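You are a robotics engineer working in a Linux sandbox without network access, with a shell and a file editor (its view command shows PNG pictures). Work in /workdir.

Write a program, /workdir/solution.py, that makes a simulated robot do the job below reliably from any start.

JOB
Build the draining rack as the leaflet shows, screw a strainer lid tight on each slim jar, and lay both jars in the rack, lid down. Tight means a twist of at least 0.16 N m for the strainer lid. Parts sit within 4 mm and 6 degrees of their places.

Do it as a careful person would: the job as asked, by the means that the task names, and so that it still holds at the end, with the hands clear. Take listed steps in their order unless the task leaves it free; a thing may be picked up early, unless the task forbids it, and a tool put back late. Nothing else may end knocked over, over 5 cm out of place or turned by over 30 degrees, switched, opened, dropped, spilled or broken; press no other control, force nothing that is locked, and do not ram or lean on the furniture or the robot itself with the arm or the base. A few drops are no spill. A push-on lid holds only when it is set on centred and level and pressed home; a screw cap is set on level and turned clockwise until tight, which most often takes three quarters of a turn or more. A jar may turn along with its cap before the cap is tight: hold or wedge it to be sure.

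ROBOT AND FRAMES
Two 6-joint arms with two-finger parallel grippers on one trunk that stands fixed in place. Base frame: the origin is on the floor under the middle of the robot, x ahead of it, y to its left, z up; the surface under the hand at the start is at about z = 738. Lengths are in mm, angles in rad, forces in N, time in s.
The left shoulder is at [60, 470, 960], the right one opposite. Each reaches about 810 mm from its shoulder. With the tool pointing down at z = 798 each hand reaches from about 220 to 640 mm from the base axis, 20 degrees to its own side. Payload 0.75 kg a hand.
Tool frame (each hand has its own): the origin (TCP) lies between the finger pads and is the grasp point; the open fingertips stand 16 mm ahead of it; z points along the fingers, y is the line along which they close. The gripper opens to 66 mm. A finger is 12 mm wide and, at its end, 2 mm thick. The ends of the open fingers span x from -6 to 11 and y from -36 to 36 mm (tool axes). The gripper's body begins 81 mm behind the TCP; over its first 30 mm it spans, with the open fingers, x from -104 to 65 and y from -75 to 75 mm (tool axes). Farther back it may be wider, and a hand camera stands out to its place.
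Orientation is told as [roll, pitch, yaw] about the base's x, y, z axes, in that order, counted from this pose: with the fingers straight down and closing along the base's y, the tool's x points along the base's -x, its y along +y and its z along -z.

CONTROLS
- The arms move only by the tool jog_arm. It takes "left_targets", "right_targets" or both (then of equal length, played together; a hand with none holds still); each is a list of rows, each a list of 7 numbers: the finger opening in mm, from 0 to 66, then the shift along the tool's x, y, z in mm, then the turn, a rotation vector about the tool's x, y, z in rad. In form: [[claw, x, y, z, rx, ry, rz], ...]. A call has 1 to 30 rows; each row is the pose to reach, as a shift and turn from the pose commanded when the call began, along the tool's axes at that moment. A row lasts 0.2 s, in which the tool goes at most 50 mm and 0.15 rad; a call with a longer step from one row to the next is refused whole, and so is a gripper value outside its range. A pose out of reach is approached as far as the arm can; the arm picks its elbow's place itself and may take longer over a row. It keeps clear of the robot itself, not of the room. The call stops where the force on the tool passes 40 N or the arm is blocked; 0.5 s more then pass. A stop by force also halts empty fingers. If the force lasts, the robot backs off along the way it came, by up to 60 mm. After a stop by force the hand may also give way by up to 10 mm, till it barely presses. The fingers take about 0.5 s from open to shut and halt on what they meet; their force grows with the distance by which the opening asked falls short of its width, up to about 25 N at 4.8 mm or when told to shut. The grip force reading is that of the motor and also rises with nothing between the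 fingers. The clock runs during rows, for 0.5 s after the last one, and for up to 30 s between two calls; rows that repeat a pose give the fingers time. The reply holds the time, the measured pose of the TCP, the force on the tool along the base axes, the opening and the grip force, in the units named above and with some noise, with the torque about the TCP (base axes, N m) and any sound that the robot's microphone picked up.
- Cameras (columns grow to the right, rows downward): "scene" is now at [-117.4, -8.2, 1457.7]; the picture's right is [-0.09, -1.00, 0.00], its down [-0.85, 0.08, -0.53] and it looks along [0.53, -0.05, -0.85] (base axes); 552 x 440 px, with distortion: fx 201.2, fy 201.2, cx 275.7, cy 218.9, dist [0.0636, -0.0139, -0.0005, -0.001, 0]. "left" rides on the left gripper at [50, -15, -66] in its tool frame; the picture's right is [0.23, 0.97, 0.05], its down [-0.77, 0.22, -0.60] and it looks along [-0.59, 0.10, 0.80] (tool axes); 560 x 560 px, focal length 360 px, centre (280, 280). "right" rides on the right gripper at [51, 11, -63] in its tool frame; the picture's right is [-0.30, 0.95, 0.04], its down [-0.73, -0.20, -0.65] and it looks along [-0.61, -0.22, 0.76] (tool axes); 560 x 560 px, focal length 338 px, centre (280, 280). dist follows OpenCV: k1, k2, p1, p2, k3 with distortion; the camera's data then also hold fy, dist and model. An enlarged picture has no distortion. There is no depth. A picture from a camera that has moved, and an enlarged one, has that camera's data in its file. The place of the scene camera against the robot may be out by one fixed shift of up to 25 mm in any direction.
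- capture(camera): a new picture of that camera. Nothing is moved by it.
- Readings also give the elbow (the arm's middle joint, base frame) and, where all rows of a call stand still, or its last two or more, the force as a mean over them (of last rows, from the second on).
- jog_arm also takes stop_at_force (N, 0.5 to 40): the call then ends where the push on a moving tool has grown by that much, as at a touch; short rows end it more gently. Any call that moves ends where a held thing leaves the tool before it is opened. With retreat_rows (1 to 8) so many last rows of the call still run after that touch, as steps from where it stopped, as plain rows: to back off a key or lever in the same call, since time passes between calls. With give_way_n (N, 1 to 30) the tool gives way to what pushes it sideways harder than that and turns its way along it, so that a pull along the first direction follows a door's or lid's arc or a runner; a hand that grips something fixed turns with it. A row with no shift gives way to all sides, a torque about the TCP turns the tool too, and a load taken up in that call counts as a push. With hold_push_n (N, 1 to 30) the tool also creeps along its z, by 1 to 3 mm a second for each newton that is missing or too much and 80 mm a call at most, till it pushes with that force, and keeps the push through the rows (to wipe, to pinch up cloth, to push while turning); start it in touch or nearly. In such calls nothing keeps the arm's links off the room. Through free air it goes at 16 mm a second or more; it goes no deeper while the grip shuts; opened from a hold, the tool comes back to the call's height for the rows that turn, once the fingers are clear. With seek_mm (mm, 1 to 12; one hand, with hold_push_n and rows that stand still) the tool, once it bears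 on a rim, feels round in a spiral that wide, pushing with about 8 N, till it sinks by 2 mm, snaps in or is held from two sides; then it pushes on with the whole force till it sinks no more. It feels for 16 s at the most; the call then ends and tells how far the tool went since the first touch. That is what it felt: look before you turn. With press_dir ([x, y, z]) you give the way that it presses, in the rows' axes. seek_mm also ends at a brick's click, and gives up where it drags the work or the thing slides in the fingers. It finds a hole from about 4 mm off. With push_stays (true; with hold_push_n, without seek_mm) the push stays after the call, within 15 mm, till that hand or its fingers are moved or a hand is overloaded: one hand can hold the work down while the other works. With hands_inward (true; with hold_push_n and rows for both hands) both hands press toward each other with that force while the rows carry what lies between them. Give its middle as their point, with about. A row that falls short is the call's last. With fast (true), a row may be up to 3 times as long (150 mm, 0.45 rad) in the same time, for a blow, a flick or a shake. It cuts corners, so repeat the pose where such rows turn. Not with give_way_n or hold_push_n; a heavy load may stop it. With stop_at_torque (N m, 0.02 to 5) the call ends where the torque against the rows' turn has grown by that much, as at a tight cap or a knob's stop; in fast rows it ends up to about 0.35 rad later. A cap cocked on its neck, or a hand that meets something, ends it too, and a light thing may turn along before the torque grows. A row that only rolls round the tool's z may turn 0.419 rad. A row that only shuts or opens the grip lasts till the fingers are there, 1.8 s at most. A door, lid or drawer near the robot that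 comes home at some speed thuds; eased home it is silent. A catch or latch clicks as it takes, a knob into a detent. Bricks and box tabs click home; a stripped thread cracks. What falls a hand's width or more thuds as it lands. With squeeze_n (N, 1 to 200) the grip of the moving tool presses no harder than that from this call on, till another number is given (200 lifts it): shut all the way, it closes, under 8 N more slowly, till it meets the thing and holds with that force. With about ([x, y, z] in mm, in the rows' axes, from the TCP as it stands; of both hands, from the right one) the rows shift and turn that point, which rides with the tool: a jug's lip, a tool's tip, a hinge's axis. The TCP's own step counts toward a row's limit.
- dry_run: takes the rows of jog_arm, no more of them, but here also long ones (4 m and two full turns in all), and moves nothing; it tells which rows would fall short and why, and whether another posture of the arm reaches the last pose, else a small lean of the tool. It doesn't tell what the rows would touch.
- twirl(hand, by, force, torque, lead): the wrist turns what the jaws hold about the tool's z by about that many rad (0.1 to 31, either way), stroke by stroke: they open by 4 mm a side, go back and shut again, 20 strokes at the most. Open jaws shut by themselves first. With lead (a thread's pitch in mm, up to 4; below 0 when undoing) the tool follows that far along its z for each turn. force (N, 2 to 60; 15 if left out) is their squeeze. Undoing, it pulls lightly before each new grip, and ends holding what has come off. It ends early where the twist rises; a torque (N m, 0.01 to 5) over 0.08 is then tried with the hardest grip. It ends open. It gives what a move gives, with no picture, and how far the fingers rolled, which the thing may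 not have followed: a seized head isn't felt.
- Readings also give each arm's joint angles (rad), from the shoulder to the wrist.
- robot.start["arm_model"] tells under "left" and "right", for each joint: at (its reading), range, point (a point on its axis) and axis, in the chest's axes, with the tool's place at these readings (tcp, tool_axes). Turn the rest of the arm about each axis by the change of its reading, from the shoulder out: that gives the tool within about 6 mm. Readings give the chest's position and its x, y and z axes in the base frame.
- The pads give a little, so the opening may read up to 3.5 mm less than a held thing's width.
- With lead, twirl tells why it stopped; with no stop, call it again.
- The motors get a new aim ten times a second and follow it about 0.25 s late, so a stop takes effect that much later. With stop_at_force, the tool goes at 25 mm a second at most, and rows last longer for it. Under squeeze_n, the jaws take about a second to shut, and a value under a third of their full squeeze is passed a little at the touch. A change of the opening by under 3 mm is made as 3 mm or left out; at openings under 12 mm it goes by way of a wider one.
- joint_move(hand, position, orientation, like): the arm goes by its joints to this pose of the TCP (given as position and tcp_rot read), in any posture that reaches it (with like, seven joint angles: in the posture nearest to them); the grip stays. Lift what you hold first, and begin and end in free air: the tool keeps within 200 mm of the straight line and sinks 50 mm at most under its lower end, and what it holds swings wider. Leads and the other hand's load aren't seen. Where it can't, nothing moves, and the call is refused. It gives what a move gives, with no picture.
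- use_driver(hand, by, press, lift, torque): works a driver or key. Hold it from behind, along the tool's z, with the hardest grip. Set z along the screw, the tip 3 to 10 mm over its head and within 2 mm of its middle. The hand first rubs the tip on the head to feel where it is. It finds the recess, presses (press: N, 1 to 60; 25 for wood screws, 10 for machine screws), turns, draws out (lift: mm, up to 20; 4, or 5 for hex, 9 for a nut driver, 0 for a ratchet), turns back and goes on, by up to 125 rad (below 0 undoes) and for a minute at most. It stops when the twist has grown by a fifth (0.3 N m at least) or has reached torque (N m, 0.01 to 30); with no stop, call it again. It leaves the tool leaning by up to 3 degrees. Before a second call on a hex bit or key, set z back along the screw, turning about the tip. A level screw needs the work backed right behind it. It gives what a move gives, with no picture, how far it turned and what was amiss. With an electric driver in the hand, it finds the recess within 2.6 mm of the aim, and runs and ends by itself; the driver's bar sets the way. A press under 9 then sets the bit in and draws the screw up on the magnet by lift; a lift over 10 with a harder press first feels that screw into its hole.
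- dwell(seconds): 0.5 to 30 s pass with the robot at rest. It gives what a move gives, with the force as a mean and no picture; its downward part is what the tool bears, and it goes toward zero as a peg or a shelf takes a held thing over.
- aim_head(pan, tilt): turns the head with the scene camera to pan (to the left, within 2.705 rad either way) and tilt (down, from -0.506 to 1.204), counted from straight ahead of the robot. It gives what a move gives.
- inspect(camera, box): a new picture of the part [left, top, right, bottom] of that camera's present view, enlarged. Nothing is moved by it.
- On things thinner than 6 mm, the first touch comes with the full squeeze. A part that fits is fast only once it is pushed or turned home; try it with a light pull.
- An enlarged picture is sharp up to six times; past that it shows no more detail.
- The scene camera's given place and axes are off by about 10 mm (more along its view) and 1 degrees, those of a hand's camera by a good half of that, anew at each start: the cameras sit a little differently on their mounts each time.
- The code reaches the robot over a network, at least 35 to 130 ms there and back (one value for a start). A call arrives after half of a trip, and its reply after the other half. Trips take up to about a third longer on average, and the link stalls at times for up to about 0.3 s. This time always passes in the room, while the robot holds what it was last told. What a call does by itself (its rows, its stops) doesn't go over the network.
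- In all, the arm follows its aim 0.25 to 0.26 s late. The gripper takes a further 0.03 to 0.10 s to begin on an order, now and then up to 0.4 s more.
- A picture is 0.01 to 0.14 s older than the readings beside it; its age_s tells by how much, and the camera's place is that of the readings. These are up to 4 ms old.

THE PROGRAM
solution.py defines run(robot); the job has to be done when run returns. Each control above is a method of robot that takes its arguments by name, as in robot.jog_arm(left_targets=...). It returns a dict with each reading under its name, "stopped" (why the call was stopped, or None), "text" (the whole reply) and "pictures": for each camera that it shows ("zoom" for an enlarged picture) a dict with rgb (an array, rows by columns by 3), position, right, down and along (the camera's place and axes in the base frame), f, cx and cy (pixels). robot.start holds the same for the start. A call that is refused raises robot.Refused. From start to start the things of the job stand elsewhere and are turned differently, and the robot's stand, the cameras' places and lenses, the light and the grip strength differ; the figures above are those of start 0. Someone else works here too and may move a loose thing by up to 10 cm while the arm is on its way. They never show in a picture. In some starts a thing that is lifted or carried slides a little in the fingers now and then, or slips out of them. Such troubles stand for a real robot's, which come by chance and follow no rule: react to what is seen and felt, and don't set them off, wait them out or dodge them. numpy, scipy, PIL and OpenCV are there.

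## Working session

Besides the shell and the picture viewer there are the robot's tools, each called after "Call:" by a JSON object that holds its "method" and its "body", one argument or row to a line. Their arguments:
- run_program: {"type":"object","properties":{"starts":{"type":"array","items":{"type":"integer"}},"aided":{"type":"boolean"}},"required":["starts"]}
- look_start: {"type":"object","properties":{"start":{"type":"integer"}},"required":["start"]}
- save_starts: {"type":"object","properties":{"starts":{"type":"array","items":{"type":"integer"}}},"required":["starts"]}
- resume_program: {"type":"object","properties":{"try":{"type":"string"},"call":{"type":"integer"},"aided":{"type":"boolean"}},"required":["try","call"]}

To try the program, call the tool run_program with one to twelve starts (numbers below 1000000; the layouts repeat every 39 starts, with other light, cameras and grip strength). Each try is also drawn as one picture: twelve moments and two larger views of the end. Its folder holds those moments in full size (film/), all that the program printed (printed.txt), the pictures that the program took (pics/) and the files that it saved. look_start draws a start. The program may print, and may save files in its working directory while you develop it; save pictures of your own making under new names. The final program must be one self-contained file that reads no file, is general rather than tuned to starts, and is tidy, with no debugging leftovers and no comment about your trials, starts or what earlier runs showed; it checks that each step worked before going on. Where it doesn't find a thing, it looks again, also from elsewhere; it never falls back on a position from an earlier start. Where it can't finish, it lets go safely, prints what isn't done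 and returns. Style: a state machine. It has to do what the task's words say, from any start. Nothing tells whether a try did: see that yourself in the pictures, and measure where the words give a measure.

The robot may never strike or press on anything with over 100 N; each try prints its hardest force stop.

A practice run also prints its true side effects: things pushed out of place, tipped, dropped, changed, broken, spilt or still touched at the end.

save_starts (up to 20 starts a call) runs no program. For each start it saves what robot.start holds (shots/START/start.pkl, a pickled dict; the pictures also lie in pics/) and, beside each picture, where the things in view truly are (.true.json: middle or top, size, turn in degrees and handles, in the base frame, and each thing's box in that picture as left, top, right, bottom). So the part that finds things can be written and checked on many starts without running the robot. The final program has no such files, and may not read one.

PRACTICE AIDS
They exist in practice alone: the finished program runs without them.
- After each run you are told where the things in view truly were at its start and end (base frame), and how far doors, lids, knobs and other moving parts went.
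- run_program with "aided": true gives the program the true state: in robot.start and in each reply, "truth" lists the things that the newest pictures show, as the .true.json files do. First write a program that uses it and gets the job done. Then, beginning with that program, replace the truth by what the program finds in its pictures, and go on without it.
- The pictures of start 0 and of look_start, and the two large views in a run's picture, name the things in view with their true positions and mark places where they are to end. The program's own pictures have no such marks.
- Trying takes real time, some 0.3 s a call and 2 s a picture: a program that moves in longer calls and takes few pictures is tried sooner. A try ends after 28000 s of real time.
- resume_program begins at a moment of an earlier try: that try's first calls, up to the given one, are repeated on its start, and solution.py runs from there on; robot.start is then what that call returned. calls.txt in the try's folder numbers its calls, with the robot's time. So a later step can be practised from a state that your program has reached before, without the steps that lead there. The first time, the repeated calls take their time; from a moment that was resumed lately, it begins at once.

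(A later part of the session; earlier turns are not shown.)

```bash
cd /workdir && cat src/50_arm.py src/60_scene.py
```

```text
# ---------------------------------------------------------------- moving an arm

FULL_OPEN = 66.0


class Trouble(Exception):
    """A step did not work out; the state machine looks again and decides how to go on."""


def read_pose(reply, hand):
    return pose(Rotation.from_euler('xyz', reply[hand + '_tcp_rot']).as_matrix() @ DOWN, reply[hand + '_position'])


def eased(count):
    """Shares of a way for rows that start and end gently, at most 1 / count apart."""
    count = max(int(np.ceil(count)), 1)
    speeds = np.ones(count) if count < 3 else np.r_[0.3, 0.7, np.ones(count - 2), 0.65, 0.3, 0.1]
    return np.cumsum(speeds) / speeds.sum()


class Arm:
    """Moves the true tool frame, leading the soft joints by what gravity and friction take."""
    SOFTNESS = np.array([1.5, 2.85, 2.9, 12.0, 12.0, 60.0]) * 1e-3
    FRICTION = np.array([2.5, 2.0, 2.0, 3.0, 4.0, 4.5]) * 1e-3
    LOAD_FRICTION = np.array([0, 1.9, 1.9, 0, 4.0, 0]) * 1e-3

    def __init__(self, robot, hand):
        self.robot, self.hand, self.reply = robot, hand, robot.start
        self.command = read_pose(robot.start, hand)
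        self.command_known = False
        self.lens = robot.start['pictures'][hand]
        self.mount = inverse(self.command) @ View(self.lens).told
        self.claw = FULL_OPEN
        self.tool = self.camera = self.load = None
        self.sticking = np.ones((2, 6))

    def enrol(self, belief):
        self.tool = Tool(belief, self.hand, backward(self.hand, read_pose(self.reply, self.hand)))
        self.camera = Node(belief, self.tool, self.mount, doubt((4, 4, 8), 0.5))

    @property
    def width(self):
        return self.reply[self.hand + '_gripper_width']

    @property
    def place(self):
        return self.tool.place

    def grips(self, width):
        return -4.5 < self.width - width < 2.5 and self.width > 1

    def note(self, reply):
        self.reply = reply
        self.tool.moved_to(backward(self.hand, read_pose(reply, self.hand)))

    def lead(self, q, directions):
        """How far the command must lie ahead of these angles for the joints to move in these directions."""
        torques = holding_torques(self.hand, q)
        friction = (self.FRICTION + self.LOAD_FRICTION * np.abs(torques)) * np.where(directions > 0, *self.sticking)
        return self.SOFTNESS * torques + directions * friction

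    def lose_command(self):
        self.command = forward(self.hand, self.tool.q + self.lead(self.tool.q, np.zeros(6)))
        self.command_known = False

    def anchor(self):
        """In free air: makes the commanded pose known again by giving it outright."""
        if self.command_known:
            return
        q = self.tool.q + self.lead(self.tool.q, np.zeros(6))
        T = forward(self.hand, q)
        angles = Rotation.from_matrix(T[:3, :3] @ DOWN).as_euler('xyz')
        try:
            self.note(self.robot.joint_move(hand=self.hand, position=T[:3, 3].tolist(), orientation=angles.tolist(),
                                            like=np.insert(q, 2, 0).tolist()))
        except self.robot.Refused:
            return
        self.command, self.command_known = T, True

    def send(self, commands, **options):
        """Plays commanded poses as rows; gives the reason if the robot stopped early."""
        steps, last = [], self.command
        for T in commands:
            way = to_twist(inverse(last) @ T)
            count = int(max(norm(way[:3]) / 48, norm(way[3:]) / 0.145)) + 1
            steps += [blend(last, T, (k + 1) / count) for k in range(count)]
            last = T
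        for first in range(0, len(steps), 30):
            part = steps[first:first + 30]
            rows = [[float(self.claw), *to_twist(inverse(self.command) @ T).tolist()] for T in part]
            self.note(self.robot.jog_arm(**{self.hand + '_targets': rows}, **options))
            self.command = part[-1]
            if self.reply['stopped']:
                self.lose_command()
                return self.reply['stopped']
        return None

    def follow(self, path, free=True, push=np.zeros(3)):
        """Takes the motors along a list of angles, pressing with the force `push` (N) on what is in the way."""
        q = self.tool.q
        rest = self.lead(q, np.zeros(6))
        ahead = backward(self.hand, self.command) - q - rest
        directions = np.clip(ahead / np.abs(self.lead(q, np.where(ahead > 0, 1, -1)) - rest), -1, 1)
        commands, turned_at = [], q
        push = push + (WEIGHTS[self.load.kind] if self.load else 0) * EZ
        for goal in path:
            moving = np.abs(goal - turned_at) > 6e-4
            directions = np.where(moving, np.sign(goal - turned_at), directions)
            turned_at = np.where(moving, goal, turned_at)
            tool, _, points, axes = chain(self.hand, goal)
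            press = self.SOFTNESS * (np.cross(axes, tool[:3, 3] - points) @ push) * 1e-3
            commands.append(forward(self.hand, goal + self.lead(goal, directions) + press))
        stopped = self.send(commands + commands[-1:] * 2)
        if stopped:
            raise Trouble(stopped)
        if free and self.command_known:
            self.learn_friction(path[-1], directions, np.abs(self.tool.q - q) > 3e-3)

    def learn_friction(self, goal, directions, moved):
        assumed = np.abs(self.lead(goal, directions) - self.lead(goal, np.zeros(6)))
        for j in np.flatnonzero(moved & (np.abs(directions) == 1)):
            short = (goal[j] - self.tool.q[j]) * directions[j] / assumed[j]
            side = int(directions[j] < 0)
            self.sticking[side, j] = np.clip(self.sticking[side, j] * (1 + 0.3 * np.clip(short, -0.5, 0.5)), 0.3, 2.5)

    def room(self, T):
        return joint_room(self.tool.motor_angles(T))

    def line_path(self, start, goal, step):
        """Angles for rows that go straight from one pose to another, by about `step` mm a row."""
        way = to_twist(inverse(start) @ goal)
        count = max(norm(way[:3]), 250 * norm(way[3:])) / step
        return [self.tool.motor_angles(blend(start, goal, share)) for share in eased(count)]

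    def line(self, T, step=20.0, **options):
        self.follow(self.line_path(self.place, T, step), **options)

    def reach(self, T, step=20.0, within=1.0, tries=3):
        """Moves straight to a pose and corrects until the readings agree with it."""
        self.line(T, step)
        for _ in range(tries):
            if self.miss(T) <= within:
                break
            self.line(T, 4.0)

    def take_over(self, thing):
        thing.hand_over(self.tool)
        self.load = thing

    def bringing(self, T):
        """The tool's pose that gives the load this pose."""
        return T @ inverse(self.load.T)

    def miss(self, T):
        way = to_twist(inverse(self.place) @ T)
        return max(norm(way[:3]), 100 * norm(way[3:]))

    def swing_path(self, start, goal, step=35.0):
        """Angles for rows that go from one posture to another by the joints."""
        poses = [forward(self.hand, start + (goal - start) * share) for share in np.linspace(0, 1, 7)]
        ways = [to_twist(inverse(A) @ B) for A, B in zip(poses, poses[1:])]
        count = 6 * max(max(norm(way[:3]), 270 * norm(way[3:])) for way in ways) / step
        return [start + (goal - start) * share for share in eased(max(count, np.abs(goal - start).max() / 0.15))]

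    def grip(self, opening, **options):
        self.claw = opening
        stopped = self.send([self.command] * 3, **options)
        if stopped:
            raise Trouble(stopped)

    def points(self, T, width=None, loaded=True):
        """Points on the forearm, the hand and its load when the tool has this pose."""
        width = self.width if width is None else width
        points = [apply(T, HAND_CLOUD), apply(chain(self.hand, backward(self.hand, T))[1], FOREARM_CLOUD)]
        points += [apply(T @ shift(y=side * width / 2), FINGER_CLOUDS[side]) for side in (-1, 1)]
        if self.load and loaded:
            points.append(apply(T @ self.load.T, CLOUDS[self.load.kind]))
        return np.vstack(points)

    def fingers(self):
        return [(FINGERS[side], self.place @ shift(y=side * self.width / 2)) for side in (-1, 1)]

    def limbs(self):
        """The shapes of the whole arm with their places."""
        tool, fore = self.tool.links()[:2]
        return self.fingers() + [(HAND, tool), (FOREARM, fore), (UPPER_ARM, fore @ pose(rot_y(-self.tool.q[2])) @ shift(*-ELBOW))]


# ---------------------------------------------------------------- looking at the work

HEAD_TILT = 0.9
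AMPLE = 30.0
COUNTS = {'lid': 2, 'jar': 2, 'rail': 3, 'base': 1, 'side': 2, 'rail board': 1, 'jar board': 1}
RESTING = {'lid': doubt((2, 2, 4), (0.7, 0.7, 0)), 'jar': doubt((2, 2, 4), (0.2, 0.2, 0)), 'rail': doubt((2, 2, 5), (0, 2, 3)),
           'base': doubt((2, 2, 0.2), (0.1, 0.1, 3)), 'side': doubt((2, 2, 2), (0.3, 2, 1.5)),
           'closed jar': doubt((2, 2, 2), (0.5, 0.5, 0)),
           'rail board': doubt((3, 3, 0.5), (0.1, 0.1, 3)), 'jar board': doubt((3, 3, 0.5), (0.1, 0.1, 3))}
SLIDING = doubt((7, 1.5, 7), (2, 8, 2))
CLEAREST = ('base', 'lid', 'rail', 'side', 'closed jar', 'jar', 'jar board', 'rail board')
BOARD_LOADS = {'jar board': ('lid', 'jar'), 'rail board': ('rail',)}
SWEEP = [(x, y, 45) for x in (360, 560) for y in (-430, -230, -30, 170, 370)]


def most_central(views, point):
    return min(views, key=lambda view: norm(view.pixels(apply(inverse(view.camera.place), point)) - view.size / 2))


def clearest_first(things):
    return sorted(things, key=lambda thing: CLEAREST.index(thing.kind))


def middle_of(things):
    return np.mean([thing.at for thing in things], axis=0)


class Scene:
    """The arms, the cameras and the things, with the means to look at them."""

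    def __init__(self, robot):
        self.robot = robot
        self.left, self.right = self.arms = [Arm(robot, hand) for hand in ('left', 'right')]
        self.start_afresh()

    def start_afresh(self):
        self.belief = Belief()
        for arm in self.arms:
            arm.enrol(self.belief)
        self.table = Node(self.belief, None, shift(z=740), doubt((0, 0, 10), 0))
        self.head = self.lens = None
        self.things = []
        self.missing = [Thing(self.belief, kind) for kind, count in COUNTS.items() for _ in range(count)]

    def aim_head(self):
        self.robot.aim_head(pan=0.0, tilt=HEAD_TILT)
        self.robot.dwell(seconds=1.0)
        self.lens = self.robot.capture(camera='scene')['pictures']['scene']
        self.head = Node(self.belief, None, View(self.lens).told, doubt((12, 12, 18), 1.0))

    def lose(self, thing):
        self.things.remove(thing)
        self.missing.append(thing)

    def regain(self, thing):
        self.missing.remove(thing)
        self.things.append(thing)

    @property
    def wanted(self):
        """The missing things that the job cannot do without."""
        return clearest_first(thing for thing in self.missing if thing.kind not in BOARD_LOADS)

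    def all(self, *kinds):
        return [thing for thing in self.things if thing.kind in kinds]

    @property
    def base(self):
        return self.all('base')[0]

    def held(self, thing):
        return thing in (self.left.load, self.right.load)

    def resting(self, kind):
        return [thing for thing in self.all(kind) if not self.held(thing)]

    def riders(self, *kinds):
        """The things of these kinds that have been put on the base."""
        return [thing for thing in self.all(*kinds) if thing.parent is self.base]

    def slack(self, thing):
        """How far a thing may have slid in the fingers or been nudged where it lies."""
        if self.held(thing):
            return np.sign(RESTING[thing.kind]) @ adjoint(inverse(thing.T)) @ SLIDING
        return 2.5 * RESTING[thing.kind]

    def other(self, arm):
        return self.left if arm is self.right else self.right

    def picture(self, arm, points=None, margin=15.0):
        """An enlarged picture round these points, by an arm's camera or (arm None) by the head's."""
        name, camera = (arm.hand, arm.camera) if arm else ('scene', self.head)
        lens = (arm or self).lens
        size = np.array(lens['rgb'].shape[1::-1], float)
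        pixels = np.array([(0, 0), size])
        if points is not None:
            seen = apply(inverse(camera.place), points)
            depth = np.maximum(seen[:, 2:], 20.0)
            flat = np.vstack([seen[:, :2] / depth + s * margin / depth for s in (-1, 1)])
            if lens.get('dist') is not None:
                r2 = (flat ** 2).sum(axis=1, keepdims=True)
                flat = flat * (1 + lens['dist'][0] * r2 + lens['dist'][1] * r2 ** 2)
            pixels = np.clip(flat * lens['f'] + [lens['cx'], lens['cy']], 0, size)
        half = size / 2 * np.clip((np.ptp(pixels, axis=0) / size).max(), 1 / 3 if arm else 1 / 6, 1)
        middle = np.clip((pixels.min(axis=0) + pixels.max(axis=0)) / 2, half, size - half)
        reply = self.robot.inspect(camera=name, box=np.round(np.r_[middle - half, middle + half]).astype(int).tolist())
        view = View(reply['pictures']['zoom'])
        view.arm, view.camera = arm, camera
        if arm:
            view.q = backward(arm.hand, view.told @ inverse(arm.mount))
            arm.tool.moved_to(view.q)
        return self.situate(view)

    def situate(self, view):
        """Notes where a view's camera now stands over the table, and which parts of the robot may hide things."""
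        solids = [(PLATFORM, np.eye(4))]
        for arm in self.arms:
            solids += arm.fingers() if arm is view.arm else arm.limbs()
        view.place = inverse(self.table.place) @ view.camera.place
        view.robot = [(shape, inverse(view.camera.place) @ T) for shape, T in solids]
        return view

    def match(self, view, thing, slack=doubt(0, 0), sighted=None):
        """Seeks a thing's outline near its expected place, from which it may have strayed by `slack`."""
        guess, spread = sighted or self.belief.relative(thing, view.camera)
        back = inverse(view.camera.place)
        screens = self.situate(view).robot + [(other.shape, back @ other.place) for other in self.things if other is not thing]
        return Match(view, thing.shape, guess, spread + slack @ slack.T, screens)

    def accept(self, match, thing):
        """Takes a match in as a measurement if it is a good one."""
        if match.good:
            self.belief.absorb(thing, match.view.camera, match.guess, match.information, match.pull)
        return match

    def fit(self, view, thing, slack=None):
        """Measures a thing in a picture; with a slack, it is also sought where it may have slid to."""
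        match = self.match(view, thing)
        if slack is not None and match.quality < 0.75 and not match.hidden:
            wider = self.match(view, thing, slack)
            if wider.quality > max(match.quality + 0.18, 0.6) and not wider.hidden:
                thing.loosen(slack)
                match = wider
        return self.accept(match, thing)

    def look(self, arm, *things, margin=15.0):
        """Measures these things in one picture of them; gives the matches."""
        view = self.picture(arm, np.vstack([thing.corners for thing in things]), margin)
        return [self.fit(view, thing, self.slack(thing)) for thing in things]

    def sees(self, thing, *cameras):
        """Whether one of the cameras finds a thing about where it is thought to be, and none shows otherwise."""
        matches = [self.look(camera, thing, margin=20.0)[0] for camera in cameras]
        return any(match.good for match in matches) and not any(match.refuted for match in matches)

    def overview(self):
        """The head camera's pictures of the whole work place."""
        z = self.table.at[2]
        return [self.picture(None, np.array([(250, y - 200, z), (250, y + 200, z), (720, y, z + 110)]), 0)
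                for y in (-40, -370, 290)]

    def discover(self, kind, views, near=None):
        """Seeks the missing things of a kind anywhere in these views, or only near a point."""
        missing = [thing for thing in self.missing if thing.kind == kind]
        if not missing:
            return
        for view in views:
            camera = view.arm.tool.place_at(view.q) @ view.camera.T if view.arm else self.head.place
            view.place = inverse(self.table.place) @ camera
        known = [(thing.kind, inverse(self.table.place) @ thing.place) for thing in self.things]
        spots = SPOTS if near is None else SPOTS[np.linalg.norm(SPOTS[:, :2] - near[:2], axis=1) < 150]
        found = dict(zip(missing, sightings(views, kind, len(missing), known, spots)))
        for thing, sighting in found.items():
            thing.put(self.table, sighting.T, RESTING[kind])
            self.regain(thing)
        close = [view for view in views if view.arm]
        if close:
            return self.review(close, found)
        spread = doubt(3, (0.5, 0.5, 2 * (kind not in ROUND))) ** 2
        for thing, seen in [(thing, inverse(self.head.place) @ thing.place) for thing in found]:
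            match = self.match(most_central(views, thing.at), thing, sighted=(seen, spread))
            thing.loosen(doubt((40, 40, 0), 0))
            self.belief.absorb(thing, self.head, seen, match.information, match.pull)

    def discover_board(self, kind, views):
        """Seeks a board under the things that it carries; the jar board's holders are at the end away from them."""
        if self.all(kind) or not self.all(*BOARD_LOADS[kind]):
            return
        middle = np.median([thing.at for thing in self.all(*BOARD_LOADS[kind])], axis=0)
        self.discover(kind, views, middle)
        for board in self.all(kind):
            if apply(inverse(board.place), middle)[0] > 0:
                board.T = board.T @ pose(rot_z(np.pi))

    def recall(self, kind, camera):
        """Looks for the missing things of a kind where they were last seen."""
        for thing in [thing for thing in self.missing if thing.kind == kind and thing.parent]:
            if self.sees(thing, camera):
                self.regain(thing)

    def seek(self, kind, hint, views):
        """Goes over the table with the hands' cameras, from a hinted place on, until none of a kind is missing."""
        for place in [hint] + sorted(apply(self.table.place, SWEEP), key=lambda place: norm(place - hint)):
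            if not any(thing.kind == kind for thing in self.missing):
                return
            arm, place = self.left if place[1] > 0 else self.right, np.r_[place[:2], self.table.at[2] + 45]
            self.park(self.other(arm))
            close = self.go_round(arm, place, ((-1, 60), (0.7, 55), (-0.2, 62)), 310.0 if arm.load else 235.0)
            self.recall(kind, arm)
            self.discover(kind, close + [most_central(views, place)], place)

    def take_stock(self, views):
        """Looks whether the things still lie where they were; one that does not is missing from now on."""
        for thing in clearest_first(thing for thing in self.things if not self.held(thing) and thing.kind not in BOARD_LOADS):
            match = self.match(most_central(views, thing.at), thing, RESTING[thing.kind] / 3)
            if not (match.good or match.hidden) and self.look(None, thing, margin=30)[0].refuted:
                self.lose(thing)

    def find_fingers(self, arm):
        """Measures how the camera sits on the hand by the outline of the fingers."""
        shape = moved(FINGERS[-1], shift(y=-arm.width / 2)) + moved(FINGERS[1], shift(y=arm.width / 2))
        view = self.picture(arm)
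        guess, spread = self.belief.relative(arm.tool, arm.camera)
        match = Match(view, shape, guess, spread)
        if match.quality > 0.7:
            self.belief.absorb(arm.tool, arm.camera, guess, 4 * match.information, 4 * match.pull)
        return match.quality > 0.7

    def gaps(self, points, arm=None, but=()):
        """For each point the distance, up to an ample one, to the things, the fixtures and the other arm."""
        solids = [(solid, np.eye(4)) for solid in PLATFORM + LEAFLET_ZONE]
        for thing in self.things:
            if thing not in but and thing.parent is not (arm and arm.tool):
                solids += zip(thing.shape, repeat(thing.place))
        for other in self.arms:
            if arm and other is not arm and other not in but:
                solids += [(solid, T) for shape, T in other.limbs() for solid in shape]
        gaps = np.full(points.shape[:-1], AMPLE)
        for solid, T in solids:
            near = np.linalg.norm(points - apply(T, solid.centre), axis=-1) < solid.radius + AMPLE
            if near.any():
                gaps[near] = np.minimum(gaps[near], solid.gaps(T, points[near]))
        return gaps

    def room(self, arm, T, width=None, but=(), loaded=True):
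        """How far the arm keeps from everything, the table included, when the tool has this pose."""
        points = arm.points(T, width, loaded)
        return min(self.gaps(points, arm, but).min(), points[:, 2].min() - self.table.at[2] + 10)

    def passable(self, arm, poses, width=None, but=(), margin=1.0):
        """How many of these tool poses the arm can take one after the other."""
        before = arm.tool.motor_angles(poses[0])
        for count, T in enumerate(poses):
            q = arm.tool.motor_angles(T)
            if joint_room(q) < 0.07 * margin or np.abs(q - before).max() > 1.5 or self.room(arm, T, width, but) < 4 * margin:
                return count
            before = q
        return len(poses)

    def travel(self, arm, T, speed=35.0):
        """Takes the tool to a pose: straight up as far as needed, across by the joints, and straight down."""
        start, best = arm.place, None
        wanted = min(AMPLE, self.room(arm, start), self.room(arm, T)) - 3
        for rise in (0, 40, 80, 120, 170, 230):
            top = min(start[2, 3], T[2, 3]) + rise
            high = [within_reach(arm.hand, shift(z=top - end[2, 3]) @ end) if top > end[2, 3] else end for end in (start, T)]
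            across = arm.swing_path(*[arm.tool.motor_angles(end) for end in high], speed)
            least = min(self.room(arm, place) for place in [high[0]] + [arm.tool.place_at(q) for q in across])
            if best is None or least > best[0] + 2:
                best = least, arm.line_path(start, high[0], 25.0) + across + arm.line_path(high[1], T, 25.0)
            if least >= (AMPLE - 3 if rise else max(wanted, 8)):
                break
        if best[0] < min(wanted, 5):
            raise Trouble('there is no free way for the %s hand' % arm.hand)
        arm.follow(best[1])

    def park(self, arm):
        sign = SIDE_SIGN[arm.hand]
        T = pose(rot_z(0.5 * sign) @ DOWN, (290, -470 * sign, self.table.at[2] + 270))
        if arm.miss(T) > 25:
            self.travel(arm, T, 45.0)
        arm.anchor()

    def viewpoint(self, arm, target, bearing, slope, distance):
        """The tool's pose from which its camera looks down at a target along this bearing."""
        sight = rot_z(bearing) @ rot_y(slope) @ EX
        R = rot_z(bearing) @ rot_y(slope - 65 * DEG) @ DOWN
        return within_reach(arm.hand, pose(R, target - distance * sight - R @ arm.mount[:3, 3]))

    def watch(self, arm, target, bearing, slope):
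        """Brings a hand to where its camera sees the other one's work, as near as is safe."""
        arm.claw = 0.0 if arm.load else FULL_OPEN
        for distance in range(240, 400, 20):
            T = self.viewpoint(arm, target, bearing, slope, distance)
            if arm.room(T) > 0 and self.room(arm, T @ shift(z=15), FULL_OPEN) > 28:
                return self.travel(arm, T, 45.0)

    def go_round(self, arm, target, stands, height=270.0):
        """Looks at a place from several sides, which also teaches the arm's errors; gives the views."""
        views = []
        for aside, slope in stands:
            bearing = heading(target - SHOULDERS[arm.hand]) + aside * SIDE_SIGN[arm.hand]
            self.travel(arm, self.viewpoint(arm, target, bearing, slope * DEG, height / np.sin(slope * DEG)), 45.0)
            views.append(self.picture(arm))
            self.review(views[-1:], self.things)
        return views

    def review(self, views, things):
        """Fits things in views that a hand has taken while nothing was moved."""
        for view in views:
            tool, now = view.arm.tool, view.arm.tool.q
            tool.moved_to(view.q)
            for thing in clearest_first(things):
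                if norm(thing.at - view.camera.at) < 520 and thing.kind not in BOARD_LOADS:
                    self.fit(view, thing)
            tool.moved_to(now)
```

```bash
cd /workdir && cat src/70_handling.py src/72_base.py src/74_sides.py src/76_rails.py
```

```text
# ---------------------------------------------------------------- taking and setting down

ON_TABLE = doubt((1, 1, 0.05), (0.03, 0.03, 0.5))


def from_above(point, closing, lean=0.0, depth=0.0):
    """A grip with the fingers down, closing along a heading; `point` lies `depth` ahead of the tool's origin."""
    return pose(rot_z(closing - np.pi / 2) @ DOWN @ rot_y(lean), point) @ shift(x=-3, z=-depth)


def backed_off(T, distance):
    """The tool drawn back along its fingers, and lifted a little if they are level."""
    return shift(z=distance * max(0.5 + T[2, 2], 0)) @ T @ shift(z=-distance)


def flat(T):
    """A pose on the table as x, y and yaw."""
    return np.r_[T[:2, 3], heading(T[:3, 0])]


def standing(x, y, yaw=0.0, z=0.0):
    return pose(rot_z(yaw), (x, y, z))


def best_of(options, complaint):
    """What follows the score in the option with the highest one."""
    if not options:
        raise Trouble(complaint)
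    return max(options, key=lambda option: option[0])[1:]


class Workplace(Scene):
    """A scene in which the hands take, carry and let go of things."""

    def confirm(self, thing, *cameras):
        """Makes sure that a thing is where it is thought to be, and sharpens that."""
        if not self.sees(thing, *cameras):
            self.lose(thing)
            raise Trouble('the %s is not where it was' % thing.kind)

    def close_in(self, arm, thing, grip, opening, back, helper=None):
        """Brings the open fingers round a thing; `grip` is the tool's pose in its frame."""
        arm.claw = FULL_OPEN
        self.travel(arm, backed_off(thing.place @ grip, back))
        thing.loosen(RESTING[thing.kind] / 3)
        self.confirm(thing, helper, arm)
        arm.claw = opening
        for distance in (back - 15, 0):
            arm.reach(backed_off(thing.place @ grip, distance), 10.0, 1.5, 1)
            self.confirm(thing, helper, arm)
        if arm.miss(thing.place @ grip) > 1.2:
            arm.reach(thing.place @ grip, 4.0, 1.2, 2)

    def shut(self, arm, thing, width):
        arm.grip(0.0)
        if not arm.grips(width):
            raise Trouble('the fingers did not close on the %s' % thing.kind)

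    def pick_up(self, arm, thing, rise):
        """Shuts the fingers on a thing, lifts it and sees how it sits in them."""
        self.shut(arm, thing, WIDTHS[thing.kind])
        arm.take_over(thing)
        arm.line(within_reach(arm.hand, shift(z=rise) @ arm.place), 6.0, free=False)
        thing.loosen(doubt(1.5, 2))
        self.measure((None, arm), thing)

    def measure(self, cameras, load, *targets):
        """Looks at a held thing and at the things that are to take it."""
        load.loosen(doubt(0.3, 0.4))
        for target in targets:
            target.loosen(RESTING[target.kind] / 8)
        seen = False
        for camera in cameras:
            view = self.picture(camera, load.corners, 35.0)
            for target in targets:
                self.fit(view, target)
            seen |= self.fit(view, load, self.slack(load)).good
        if not seen:
            raise Trouble('the %s is not where the hand should have it' % load.kind)

    def standing_room(self, thing, T):
        return self.gaps(apply(T, CLOUDS[thing.kind]), but=[thing]).min()

    def set_down(self, arm, T):
        """Stands the held thing at a place, turned whichever way suits the arm."""
        options = []
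        for spin in np.arange(0, 360, 12) * DEG:
            goal = arm.bringing(T @ pose(rot_z(spin)))
            if min(arm.room(goal), arm.room(backed_off(goal, 70))) > 0.07:
                room = min(self.room(arm, backed_off(goal, way), FULL_OPEN, loaded=False) for way in (0, 30, 60))
                options.append((min(room, 15) - 3 * norm(to_twist(inverse(arm.place) @ goal)[3:]), T @ pose(rot_z(spin))))
        T, = best_of(options, 'the %s cannot be set down there' % arm.load.kind)
        self.travel(arm, arm.bringing(shift(z=8) @ T))
        self.measure((None, arm), arm.load)
        arm.line(arm.bringing(shift(z=-2) @ T), 3.0, free=False)

    def let_go(self, arm, opening, back=0.0, up=0.0, onto=None):
        """Opens the fingers and draws them back, or up, past the sides of what they held."""
        if arm.load:
            arm.load.hand_over(onto or self.table)
            arm.load.loosen(doubt(1, 1))
            arm.load = None
        arm.grip(opening)
        across = arm.place[:3, 1]
        clear = shift(*up * unit(EZ - across[2] * across)) @ backed_off(arm.place, back)
        arm.line(within_reach(arm.hand, clear), 10.0, free=False)

    def disengage(self, arm, release):
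        """Gets a hand clear of whatever it was at; it keeps its load unless told to release it."""
        arm.note(self.robot.dwell(seconds=0.5))
        if arm.load and not arm.grips(WIDTHS[arm.load.kind]):
            arm.load.hand_over(self.table)
            self.lose(arm.load)
            arm.load = None
        if arm.load and not release:
            arm.line(within_reach(arm.hand, shift(z=AMPLE - max(self.room(arm, arm.place), 0)) @ arm.place), 5.0, free=False)
        elif arm.load or self.room(arm, arm.place) < 20:
            self.let_go(arm, min(max(arm.width, arm.claw) + 12, FULL_OPEN), 60)
        arm.anchor()


def put_down(scene):
    """Frees a hand of a load that is of no use now, on a clear spot of the table."""
    arm = scene.right if scene.right.load else scene.left
    places = [scene.table.place @ shift(x, -y * SIDE_SIGN[arm.hand]) for x in (300, 360, 420) for y in range(60, 480, 40)]
    scene.set_down(arm, max(places, key=lambda T: scene.standing_room(arm.load, T) - norm(T[:3, 3] - arm.load.at) / 100))
    scene.let_go(arm, min(arm.width + 20, FULL_OPEN), 70)


# ---------------------------------------------------------------- drawing the base to where both hands reach it

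RACK_PLACE = np.array([297.0, -50.0, np.pi / 2])
BASE_EDGE = np.array([complex(x, y) for x in range(-110, 111, 22) for y in range(-85, 86, 17)
                      if abs(x) == 110 or abs(y) == 85] + [complex(x, -97) for x in (-30, 0, 30)])
Hold = namedtuple('Hold', 'point closing width lever')  # `lever` is the torque it bears per unit of the base's drag
BASE_HOLDS = ([Hold(complex(x, y), 0, 26.0, 40.0) for x in (-97, 97) for y in (-52, 0, 52)]
              + [Hold(complex(x, y), np.pi / 2, 3.0, 18.0) for x in (-55, 0, 55) for y in (-83.5, 83.5) if x or y > 0]
              + [Hold(-89.5j, np.pi / 2, 15.0, 25.0)])
FRICTION_RADIUS = 75.0


def base_is_placed(scene):
    """Whether the base is near enough to the rack's place; the more it carries, the farther off it may stay."""
    x, y, yaw = flat(scene.base.place) - RACK_PLACE
    leeway = np.inf if scene.all('closed jar') else 2.5 if scene.riders('side') or scene.right.load else 1
    return max(abs(x + 4) / 16, abs(y) / 25, abs(wrap(yaw)) / (6 * DEG)) < leeway


class SlidePlan:
    """From every place of the base, the cheapest way to the rack's place: clear of things, with few and easy grips."""
    CELL, FIRST, SHAPE = np.array([15, 15, 7.5 * DEG]), np.array([-1, -9, 0]), (24, 24, 48)
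    NEW_GRIP = 120.0

    def __init__(self, scene, rack, grips):
        cells = np.indices(self.SHAPE).reshape(3, -1).T
        self.places = RACK_PLACE + (cells + self.FIRST) * self.CELL
        self.grips = [None] + grips
        middles, spins, count = self.places[:, :2] @ [1, 1j], np.exp(1j * self.places[:, 2]), len(cells)
        floor = np.stack(np.meshgrid(np.arange(0, 900, 4), np.arange(-500, 500, 4), scene.table.at[2] + [5, RIM_TOP],
                                     indexing='ij'), axis=-1)
        free = np.where(floor[..., 0] > 230, scene.gaps(floor, but=rack), AMPLE).min(axis=-1)
        edge = (middles[:, None] + spins[:, None] * BASE_EDGE + 2 + 502j) / 4
        crowding = 6 * np.maximum(1 - free[edge.real.astype(int), edge.imag.astype(int)].min(axis=1) / 26, 0) ** 2
        links = []
        for layer, (arm, hold) in list(enumerate(self.grips))[1:]:
            spots = middles + spins * hold.point
            reach = np.abs(spots - complex(*SHOULDERS[arm.hand][:2]))
            usable = (reach < 625) & (spots.real > 255) & (crowding < 9)
            for tall in set(scene.all('jar', 'side')) - set(rack):
                usable &= np.abs(spots - complex(*tall.at[:2])) > 100
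            here = np.flatnonzero(usable)
            strain = 1 + crowding ** 2 + crowding + np.maximum(reach - 580, 0) / 40
            links.append((here, layer * count + here, np.full(len(here), self.NEW_GRIP)))
            for step in np.indices((3, 3, 3)).reshape(3, -1).T[:13] - 1:
                there = np.ravel_multi_index((cells[here] + step).T, self.SHAPE, mode=('clip', 'clip', 'wrap'))
                move, angle = complex(*(step * self.CELL)[:2]), step[2] * self.CELL[2]
                length = np.hypot(abs(move), FRICTION_RADIUS * angle)
                offset = spins[here] * np.exp(0.5j * angle) * hold.point
                lever = (FRICTION_RADIUS ** 2 * angle - (offset.conj() * move).imag) / length
                cost = length * (strain[here] + (lever / hold.lever) ** 2)
                valid = usable[there] & (cells[there] - cells[here] == step)[:, :2].all(axis=1)
                links.append((layer * count + here[valid], layer * count + there[valid], cost[valid]))
        starts, ends, costs = map(np.concatenate, zip(*links))
        graph = csr_matrix((costs, (starts, ends)), shape=(len(self.grips) * count,) * 2)
        self.onward = dijkstra(graph, directed=False, indices=self.cell(RACK_PLACE), return_predecessors=True)[1]

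    def cell(self, place):
        index = np.round((place - RACK_PLACE) / self.CELL).astype(int) - self.FIRST
        return np.ravel_multi_index(index, self.SHAPE, mode=('clip', 'clip', 'wrap'))

    def leg(self, place):
        """The next arm and hold, and the places through which they take the base."""
        node, count, route = self.onward[self.cell(place)], len(self.places), []
        if node < 0:
            raise Trouble('no hand gets at the base')
        arm, hold = self.grips[node // count]
        while node >= count:
            route.append(self.places[node % count])
            node = self.onward[node]
        route = np.array([place] + route[1:])
        route[:, 2] = np.unwrap(route[:, 2])
        route[1:-1] = (route[:-2] + route[1:-1] + route[2:]) / 3
        return arm, hold, route


def next_slide(scene, rack):
    """An arm, its hold on the base, the hand's pose there, and the route as far as it gets with that."""
    base, sides = rack[0], scene.riders('side')
    grips = list(product(scene.arms, [hold for hold in BASE_HOLDS if all(abs(side.T[0, 3] - hold.point.real) > 60 for side in sides)]))
    while grips:
        arm, hold, route = SlidePlan(scene, rack, grips).leg(flat(base.place))
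        options = []
        for lean, roll in product((0, -0.17, 0.17, -0.35, 0.35), (0, np.pi)):
            grip = from_above((hold.point.real, hold.point.imag, 9 + 4 * abs(lean)), hold.closing + roll, lean, 16)
            poses = [base.place @ grip @ shift(z=-55)] + [scene.table.place @ standing(*place) @ grip for place in route]
            options.append((scene.passable(arm, poses, hold.width + 16, rack) - 1, grip))
        count, grip = max(options, key=lambda option: option[0])
        if count >= min(len(route), 4):
            return arm, hold, grip, route[:count]
        grips.remove((arm, hold))
    raise Trouble('no hand gets at the base')


def draw_base(scene):
    base, rack = scene.base, [scene.base] + scene.riders('side', 'rail')
    for arm in scene.arms:
        scene.park(arm)
    arm, hold, grip, route = next_slide(scene, rack)
    scene.close_in(arm, base, grip, hold.width + 16, 55)
    scene.shut(arm, base, hold.width)
    for stretch in np.array_split(route[1:], (len(route) + 2) // 3) + [route[-1:]]:
        held = standing(*flat(inverse(base.place) @ arm.place @ inverse(grip)), 1.0) @ grip
        poses = [arm.place] + [scene.table.place @ standing(*place) @ held for place in stretch]
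        if angle_between(held[:3, 1], grip[:3, 1]) > 22 * DEG or scene.passable(arm, poses, None, rack, 0) < len(poses):
            break
        arm.follow([arm.tool.motor_angles(blend(A, B, share)) for A, B in zip(poses, poses[1:]) for share in (0.33, 0.67, 1)],
                   free=False)
        base.put(scene.table, standing(*flat(arm.place @ inverse(held))), doubt((5, 5, 0.7), (0.4, 0.4, 3)))
        if not any([scene.look(camera, base, margin=30)[0].good for camera in (None, arm)]):
            raise Trouble('the base did not follow the hand')
    scene.let_go(arm, hold.width + 20, 50)
    base.put(scene.table, standing(*flat(base.place)), 2 * ON_TABLE)
    scene.confirm(base, None)


# ---------------------------------------------------------------- standing the sides in their slots

SIDE_HOLDS = ((25, 46), (32, 58), (0, 42), (38, 72), (38, 82), (-20, 36), (57, 82), (-54, 30))
SLOTS = (-SLOT_X, SLOT_X)
SLOT_DEPTH = SLOT_TOP - TRAY_FLOOR
FOOT = np.array([(0, 64.0, 0), (0, -64.0, 0)])


def foot_offsets(side, base, slot):
    """How far the foot's corners, first the one under the high end, are from their places in a slot."""
    return apply(inverse(base.place) @ side.place, FOOT) - FOOT - (slot, 0, TRAY_FLOOR)


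def outward_lean(side, base, slot):
    return np.arcsin(side.place[:3, 2] @ base.place[:3, 0]) * np.sign(slot)


def stands_in_slot(scene, side, slot):
    within, lean = (5.0, 8 * DEG) if scene.riders('rail') else (2.8, 5.5 * DEG)
    return np.abs(foot_offsets(side, scene.base, slot)).max() < within and abs(outward_lean(side, scene.base, slot)) < lean


def slotted(scene):
    """For each slot the side that has been left in it, or None."""
    return {slot: next((side for side in scene.resting('side') if stands_in_slot(scene, side, slot)), None) for slot in SLOTS}


def side_pose(slot, height=0.0, inset=0.0, tilt=0.0, across=0.0):
    """A side's pose on the base, leaning a little inward, by the place of the foot corner under its high end."""
    R = rot_y(-np.sign(slot) * DEG) @ rot_x(-tilt * DEG)
    return pose(R, (slot + across, 64 - inset, TRAY_FLOOR + height)) @ shift(y=-64)


def next_slot(scene):
    return next(slot for slot, side in slotted(scene).items() if not side)


def side_grip(scene, sides, slot):
    """The side, and the grip on it, that leave the fingers most room."""
    arm, options = scene.right, []
    for side, (rank, (y, z)), roll in product(sides, enumerate(SIDE_HOLDS), (0, np.pi)):
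        for lean in (0, -0.2, 0.2):
            grip = from_above((0, y, z), roll, lean, 16)
            if min(arm.room(T @ grip @ shift(z=-70)) for T in (side.place, scene.base.place @ side_pose(slot))) > 0.07:
                room = scene.room(arm, side.place @ grip, 15, [side])
                options.append((min(room, 4) - 0.4 * rank - 0.1 * roll - abs(lean), side, grip))
                break
    return best_of(options, 'the hand does not get at a side')


def take_side(scene):
    scene.park(scene.left)
    loose = [side for side in scene.all('side') if side not in slotted(scene).values()]
    side, grip = side_grip(scene, loose, next_slot(scene))
    scene.close_in(scene.right, side, grip, 15, 70)
    scene.pick_up(scene.right, side, 35)


def slot_side(scene):
    """Lets one foot corner find the slot, slides it to the slot's end and tips the side down."""
    arm, base, side, slot = scene.right, scene.base, scene.right.load, next_slot(scene)

    def move(*place, along=0.0, down=0.0):
        arm.line(arm.bringing(base.place @ side_pose(slot, *place)), 3.0, free=False, push=base.place[:3, :3] @ (0, along, -down))
        scene.measure((scene.left, None, arm), side, base)
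        return foot_offsets(side, base, slot)

    scene.travel(arm, arm.bringing(base.place @ side_pose(slot, SLOT_DEPTH + 15, 8, 7)))
    scene.watch(scene.left, apply(base.place, (slot, 0, 45)), -90 * DEG, 40 * DEG)
    scene.measure((scene.left, None, arm), side, base)
    corner = move(SLOT_DEPTH + 4, 8, 7)[0]
    for attempt in range(6):
        corner = move(3, 8, 7, -0.5 * attempt * np.sign(corner[0]))[0]
        if corner[2] < SLOT_DEPTH - 3 and abs(corner[0]) < 2.5:
            break
    else:
        raise Trouble('the side does not find its slot')
    for along in (0.5, 1.5, 2.5, 4, 6):
        if move(1.5, 1, 7, along=along)[0, 1] > -2.4 - along / 4 and move(1, 0.5, 3.5, along=along)[1, 2] < SLOT_DEPTH - 1.5:
            break
    else:
        raise Trouble('the side stays on the end of its slot')
    for down in (2, 4, 8):
        if move(0, 0, 0, down=down)[:, 2].max() < 1.8:
            break
    if not stands_in_slot(scene, side, slot):
        raise Trouble('the side does not go down into its slot')
    leave_side(scene, side, slot)


def leave_side(scene, side, slot):
    arm, base = scene.right, scene.base
    for push in (10, 0):
        arm.line(arm.bringing(base.place @ side_pose(slot)), 3.0, free=False, push=-push * EZ)
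    scene.let_go(arm, 24, 70, onto=base)
    side.loosen(doubt(0.5, (0.3, 2, 0.3)))
    scene.measure((scene.left, None, arm), side, base)


def splayed(scene):
    """The slots whose sides lean outward so far that the rails' end caps would land on them."""
    return [slot for slot, side in slotted(scene).items() if outward_lean(side, scene.base, slot) > 1.3 * DEG]


def right_side(scene):
    slot = splayed(scene)[0]
    scene.park(scene.left)
    side, grip = side_grip(scene, [slotted(scene)[slot]], slot)
    scene.close_in(scene.right, side, grip, 20, 70)
    scene.pick_up(scene.right, side, 0)
    leave_side(scene, side, slot)


# ---------------------------------------------------------------- laying the rails into the notches

RAIL_LEANS = np.array([0, -10, 10, -20, 20, -30, 30]) * DEG


def rail_seat(scene, notch):
    """The pose of a rail that lies in this notch of both sides as they stand."""
    y, z = NOTCHES[notch]
    a, b = [apply(side.place, (0, y, z - 0.3)) for side in slotted(scene).values()]
    return frame((a + b) / 2, EZ, np.cross(EZ, b - a))


def rail_offsets(scene, rail, notch):
    """How far the rail's ends are from their places in a notch."""
    ends = np.array([(-SLOT_X, 0, 0), (SLOT_X, 0, 0)])
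    found = apply(inverse(rail_seat(scene, notch)) @ rail.place, ends)
    return found[np.argsort(found[:, 0])] - ends


def lies_in_notch(scene, rail, notch):
    return (np.abs(rail_offsets(scene, rail, notch)) < ((8, 4, 4) if scene.riders('closed jar') else (8, 2.5, 2.2))).all()


def notched(scene):
    """For each notch, from the lowest up, the rail that has been left in it, or None."""
    return [next((rail for rail in scene.resting('rail') if lies_in_notch(scene, rail, notch)), None)
            for notch in range(len(NOTCHES))]


def take_rail(scene):
    arm, options = scene.left, []
    scene.park(scene.right)
    loose = [rail for rail in scene.all('rail') if rail not in notched(scene)]
    for rail, lean, roll in product(loose, RAIL_LEANS, (-np.pi / 2, np.pi / 2)):
        level = frame(rail.at, EZ, np.cross(EZ, rail.place[:3, 0]))
        T = level @ pose(rot_x(lean)) @ from_above((0, 0, 0), roll, 0, 6)
        ease = min(arm.room(T), arm.room(T @ shift(z=-55)))
        if ease > 0.07:
            room = scene.room(arm, T, 24, [rail])
            options.append((min(room, 5) + 8 * min(ease, 0.25) - 3 * abs(lean) + 0.2 * T[1, 0], rail, inverse(rail.place) @ T))
    rail, grip = best_of(options, 'the hand does not get at a rail')
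    scene.close_in(arm, rail, grip, 24, 55)
    scene.pick_up(arm, rail, 30)


def lay_rail(scene):
    arm, base, rail, options = scene.left, scene.base, scene.left.load, []
    notch = notched(scene).index(None)
    scene.park(scene.right)
    scene.look(None, base, *scene.all('side'))
    for spin, flip in product(np.arange(0, 360, 8) * DEG, (0, np.pi)):
        lie = pose(rot_z(flip) @ rot_x(spin))
        T = arm.bringing(rail_seat(scene, notch) @ shift(z=25) @ lie)
        if T[2, 2] < -0.8 and arm.room(T) > 0.07:
            options.append((min(scene.room(arm, T), 5) + 20 * min(arm.room(T), 0.25) - 10 * T[2, 2] + 0.2 * T[1, 0], lie))
    lie, = best_of(options, 'the hand does not get at the notches')

    def goal(height, aside=(0, 0)):
        seat = rail_seat(scene, notch)
        centring = np.clip(apply(inverse(seat), base.at)[0], -1.5, 1.5)
        return arm.bringing(seat @ shift(centring + aside[0], aside[1], height) @ lie)

    def measure():
        scene.measure((scene.right, None, arm), rail, base, *scene.all('side'))
        return rail_offsets(scene, rail, notch)

    scene.travel(arm, goal(35))
    scene.watch(scene.right, apply(rail_seat(scene, notch), (-30, 0, 0)), 105 * DEG, 35 * DEG)
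    for height in (22, 14):
        measure()
        arm.reach(goal(height), 4.0, tries=2)
    off = measure()
    for attempt in range(4):
        arm.line(goal(-1.5, -attempt * np.clip(off.mean(axis=0)[:2], -1, 1)), 3.0, free=False)
        off = measure()
        if lies_in_notch(scene, rail, notch):
            break
    else:
        raise Trouble('the rail does not go down into its notches')
    arm.line(goal(-0.5), 3.0, free=False)
    scene.let_go(arm, 22, 50, onto=base)
    measure()
```

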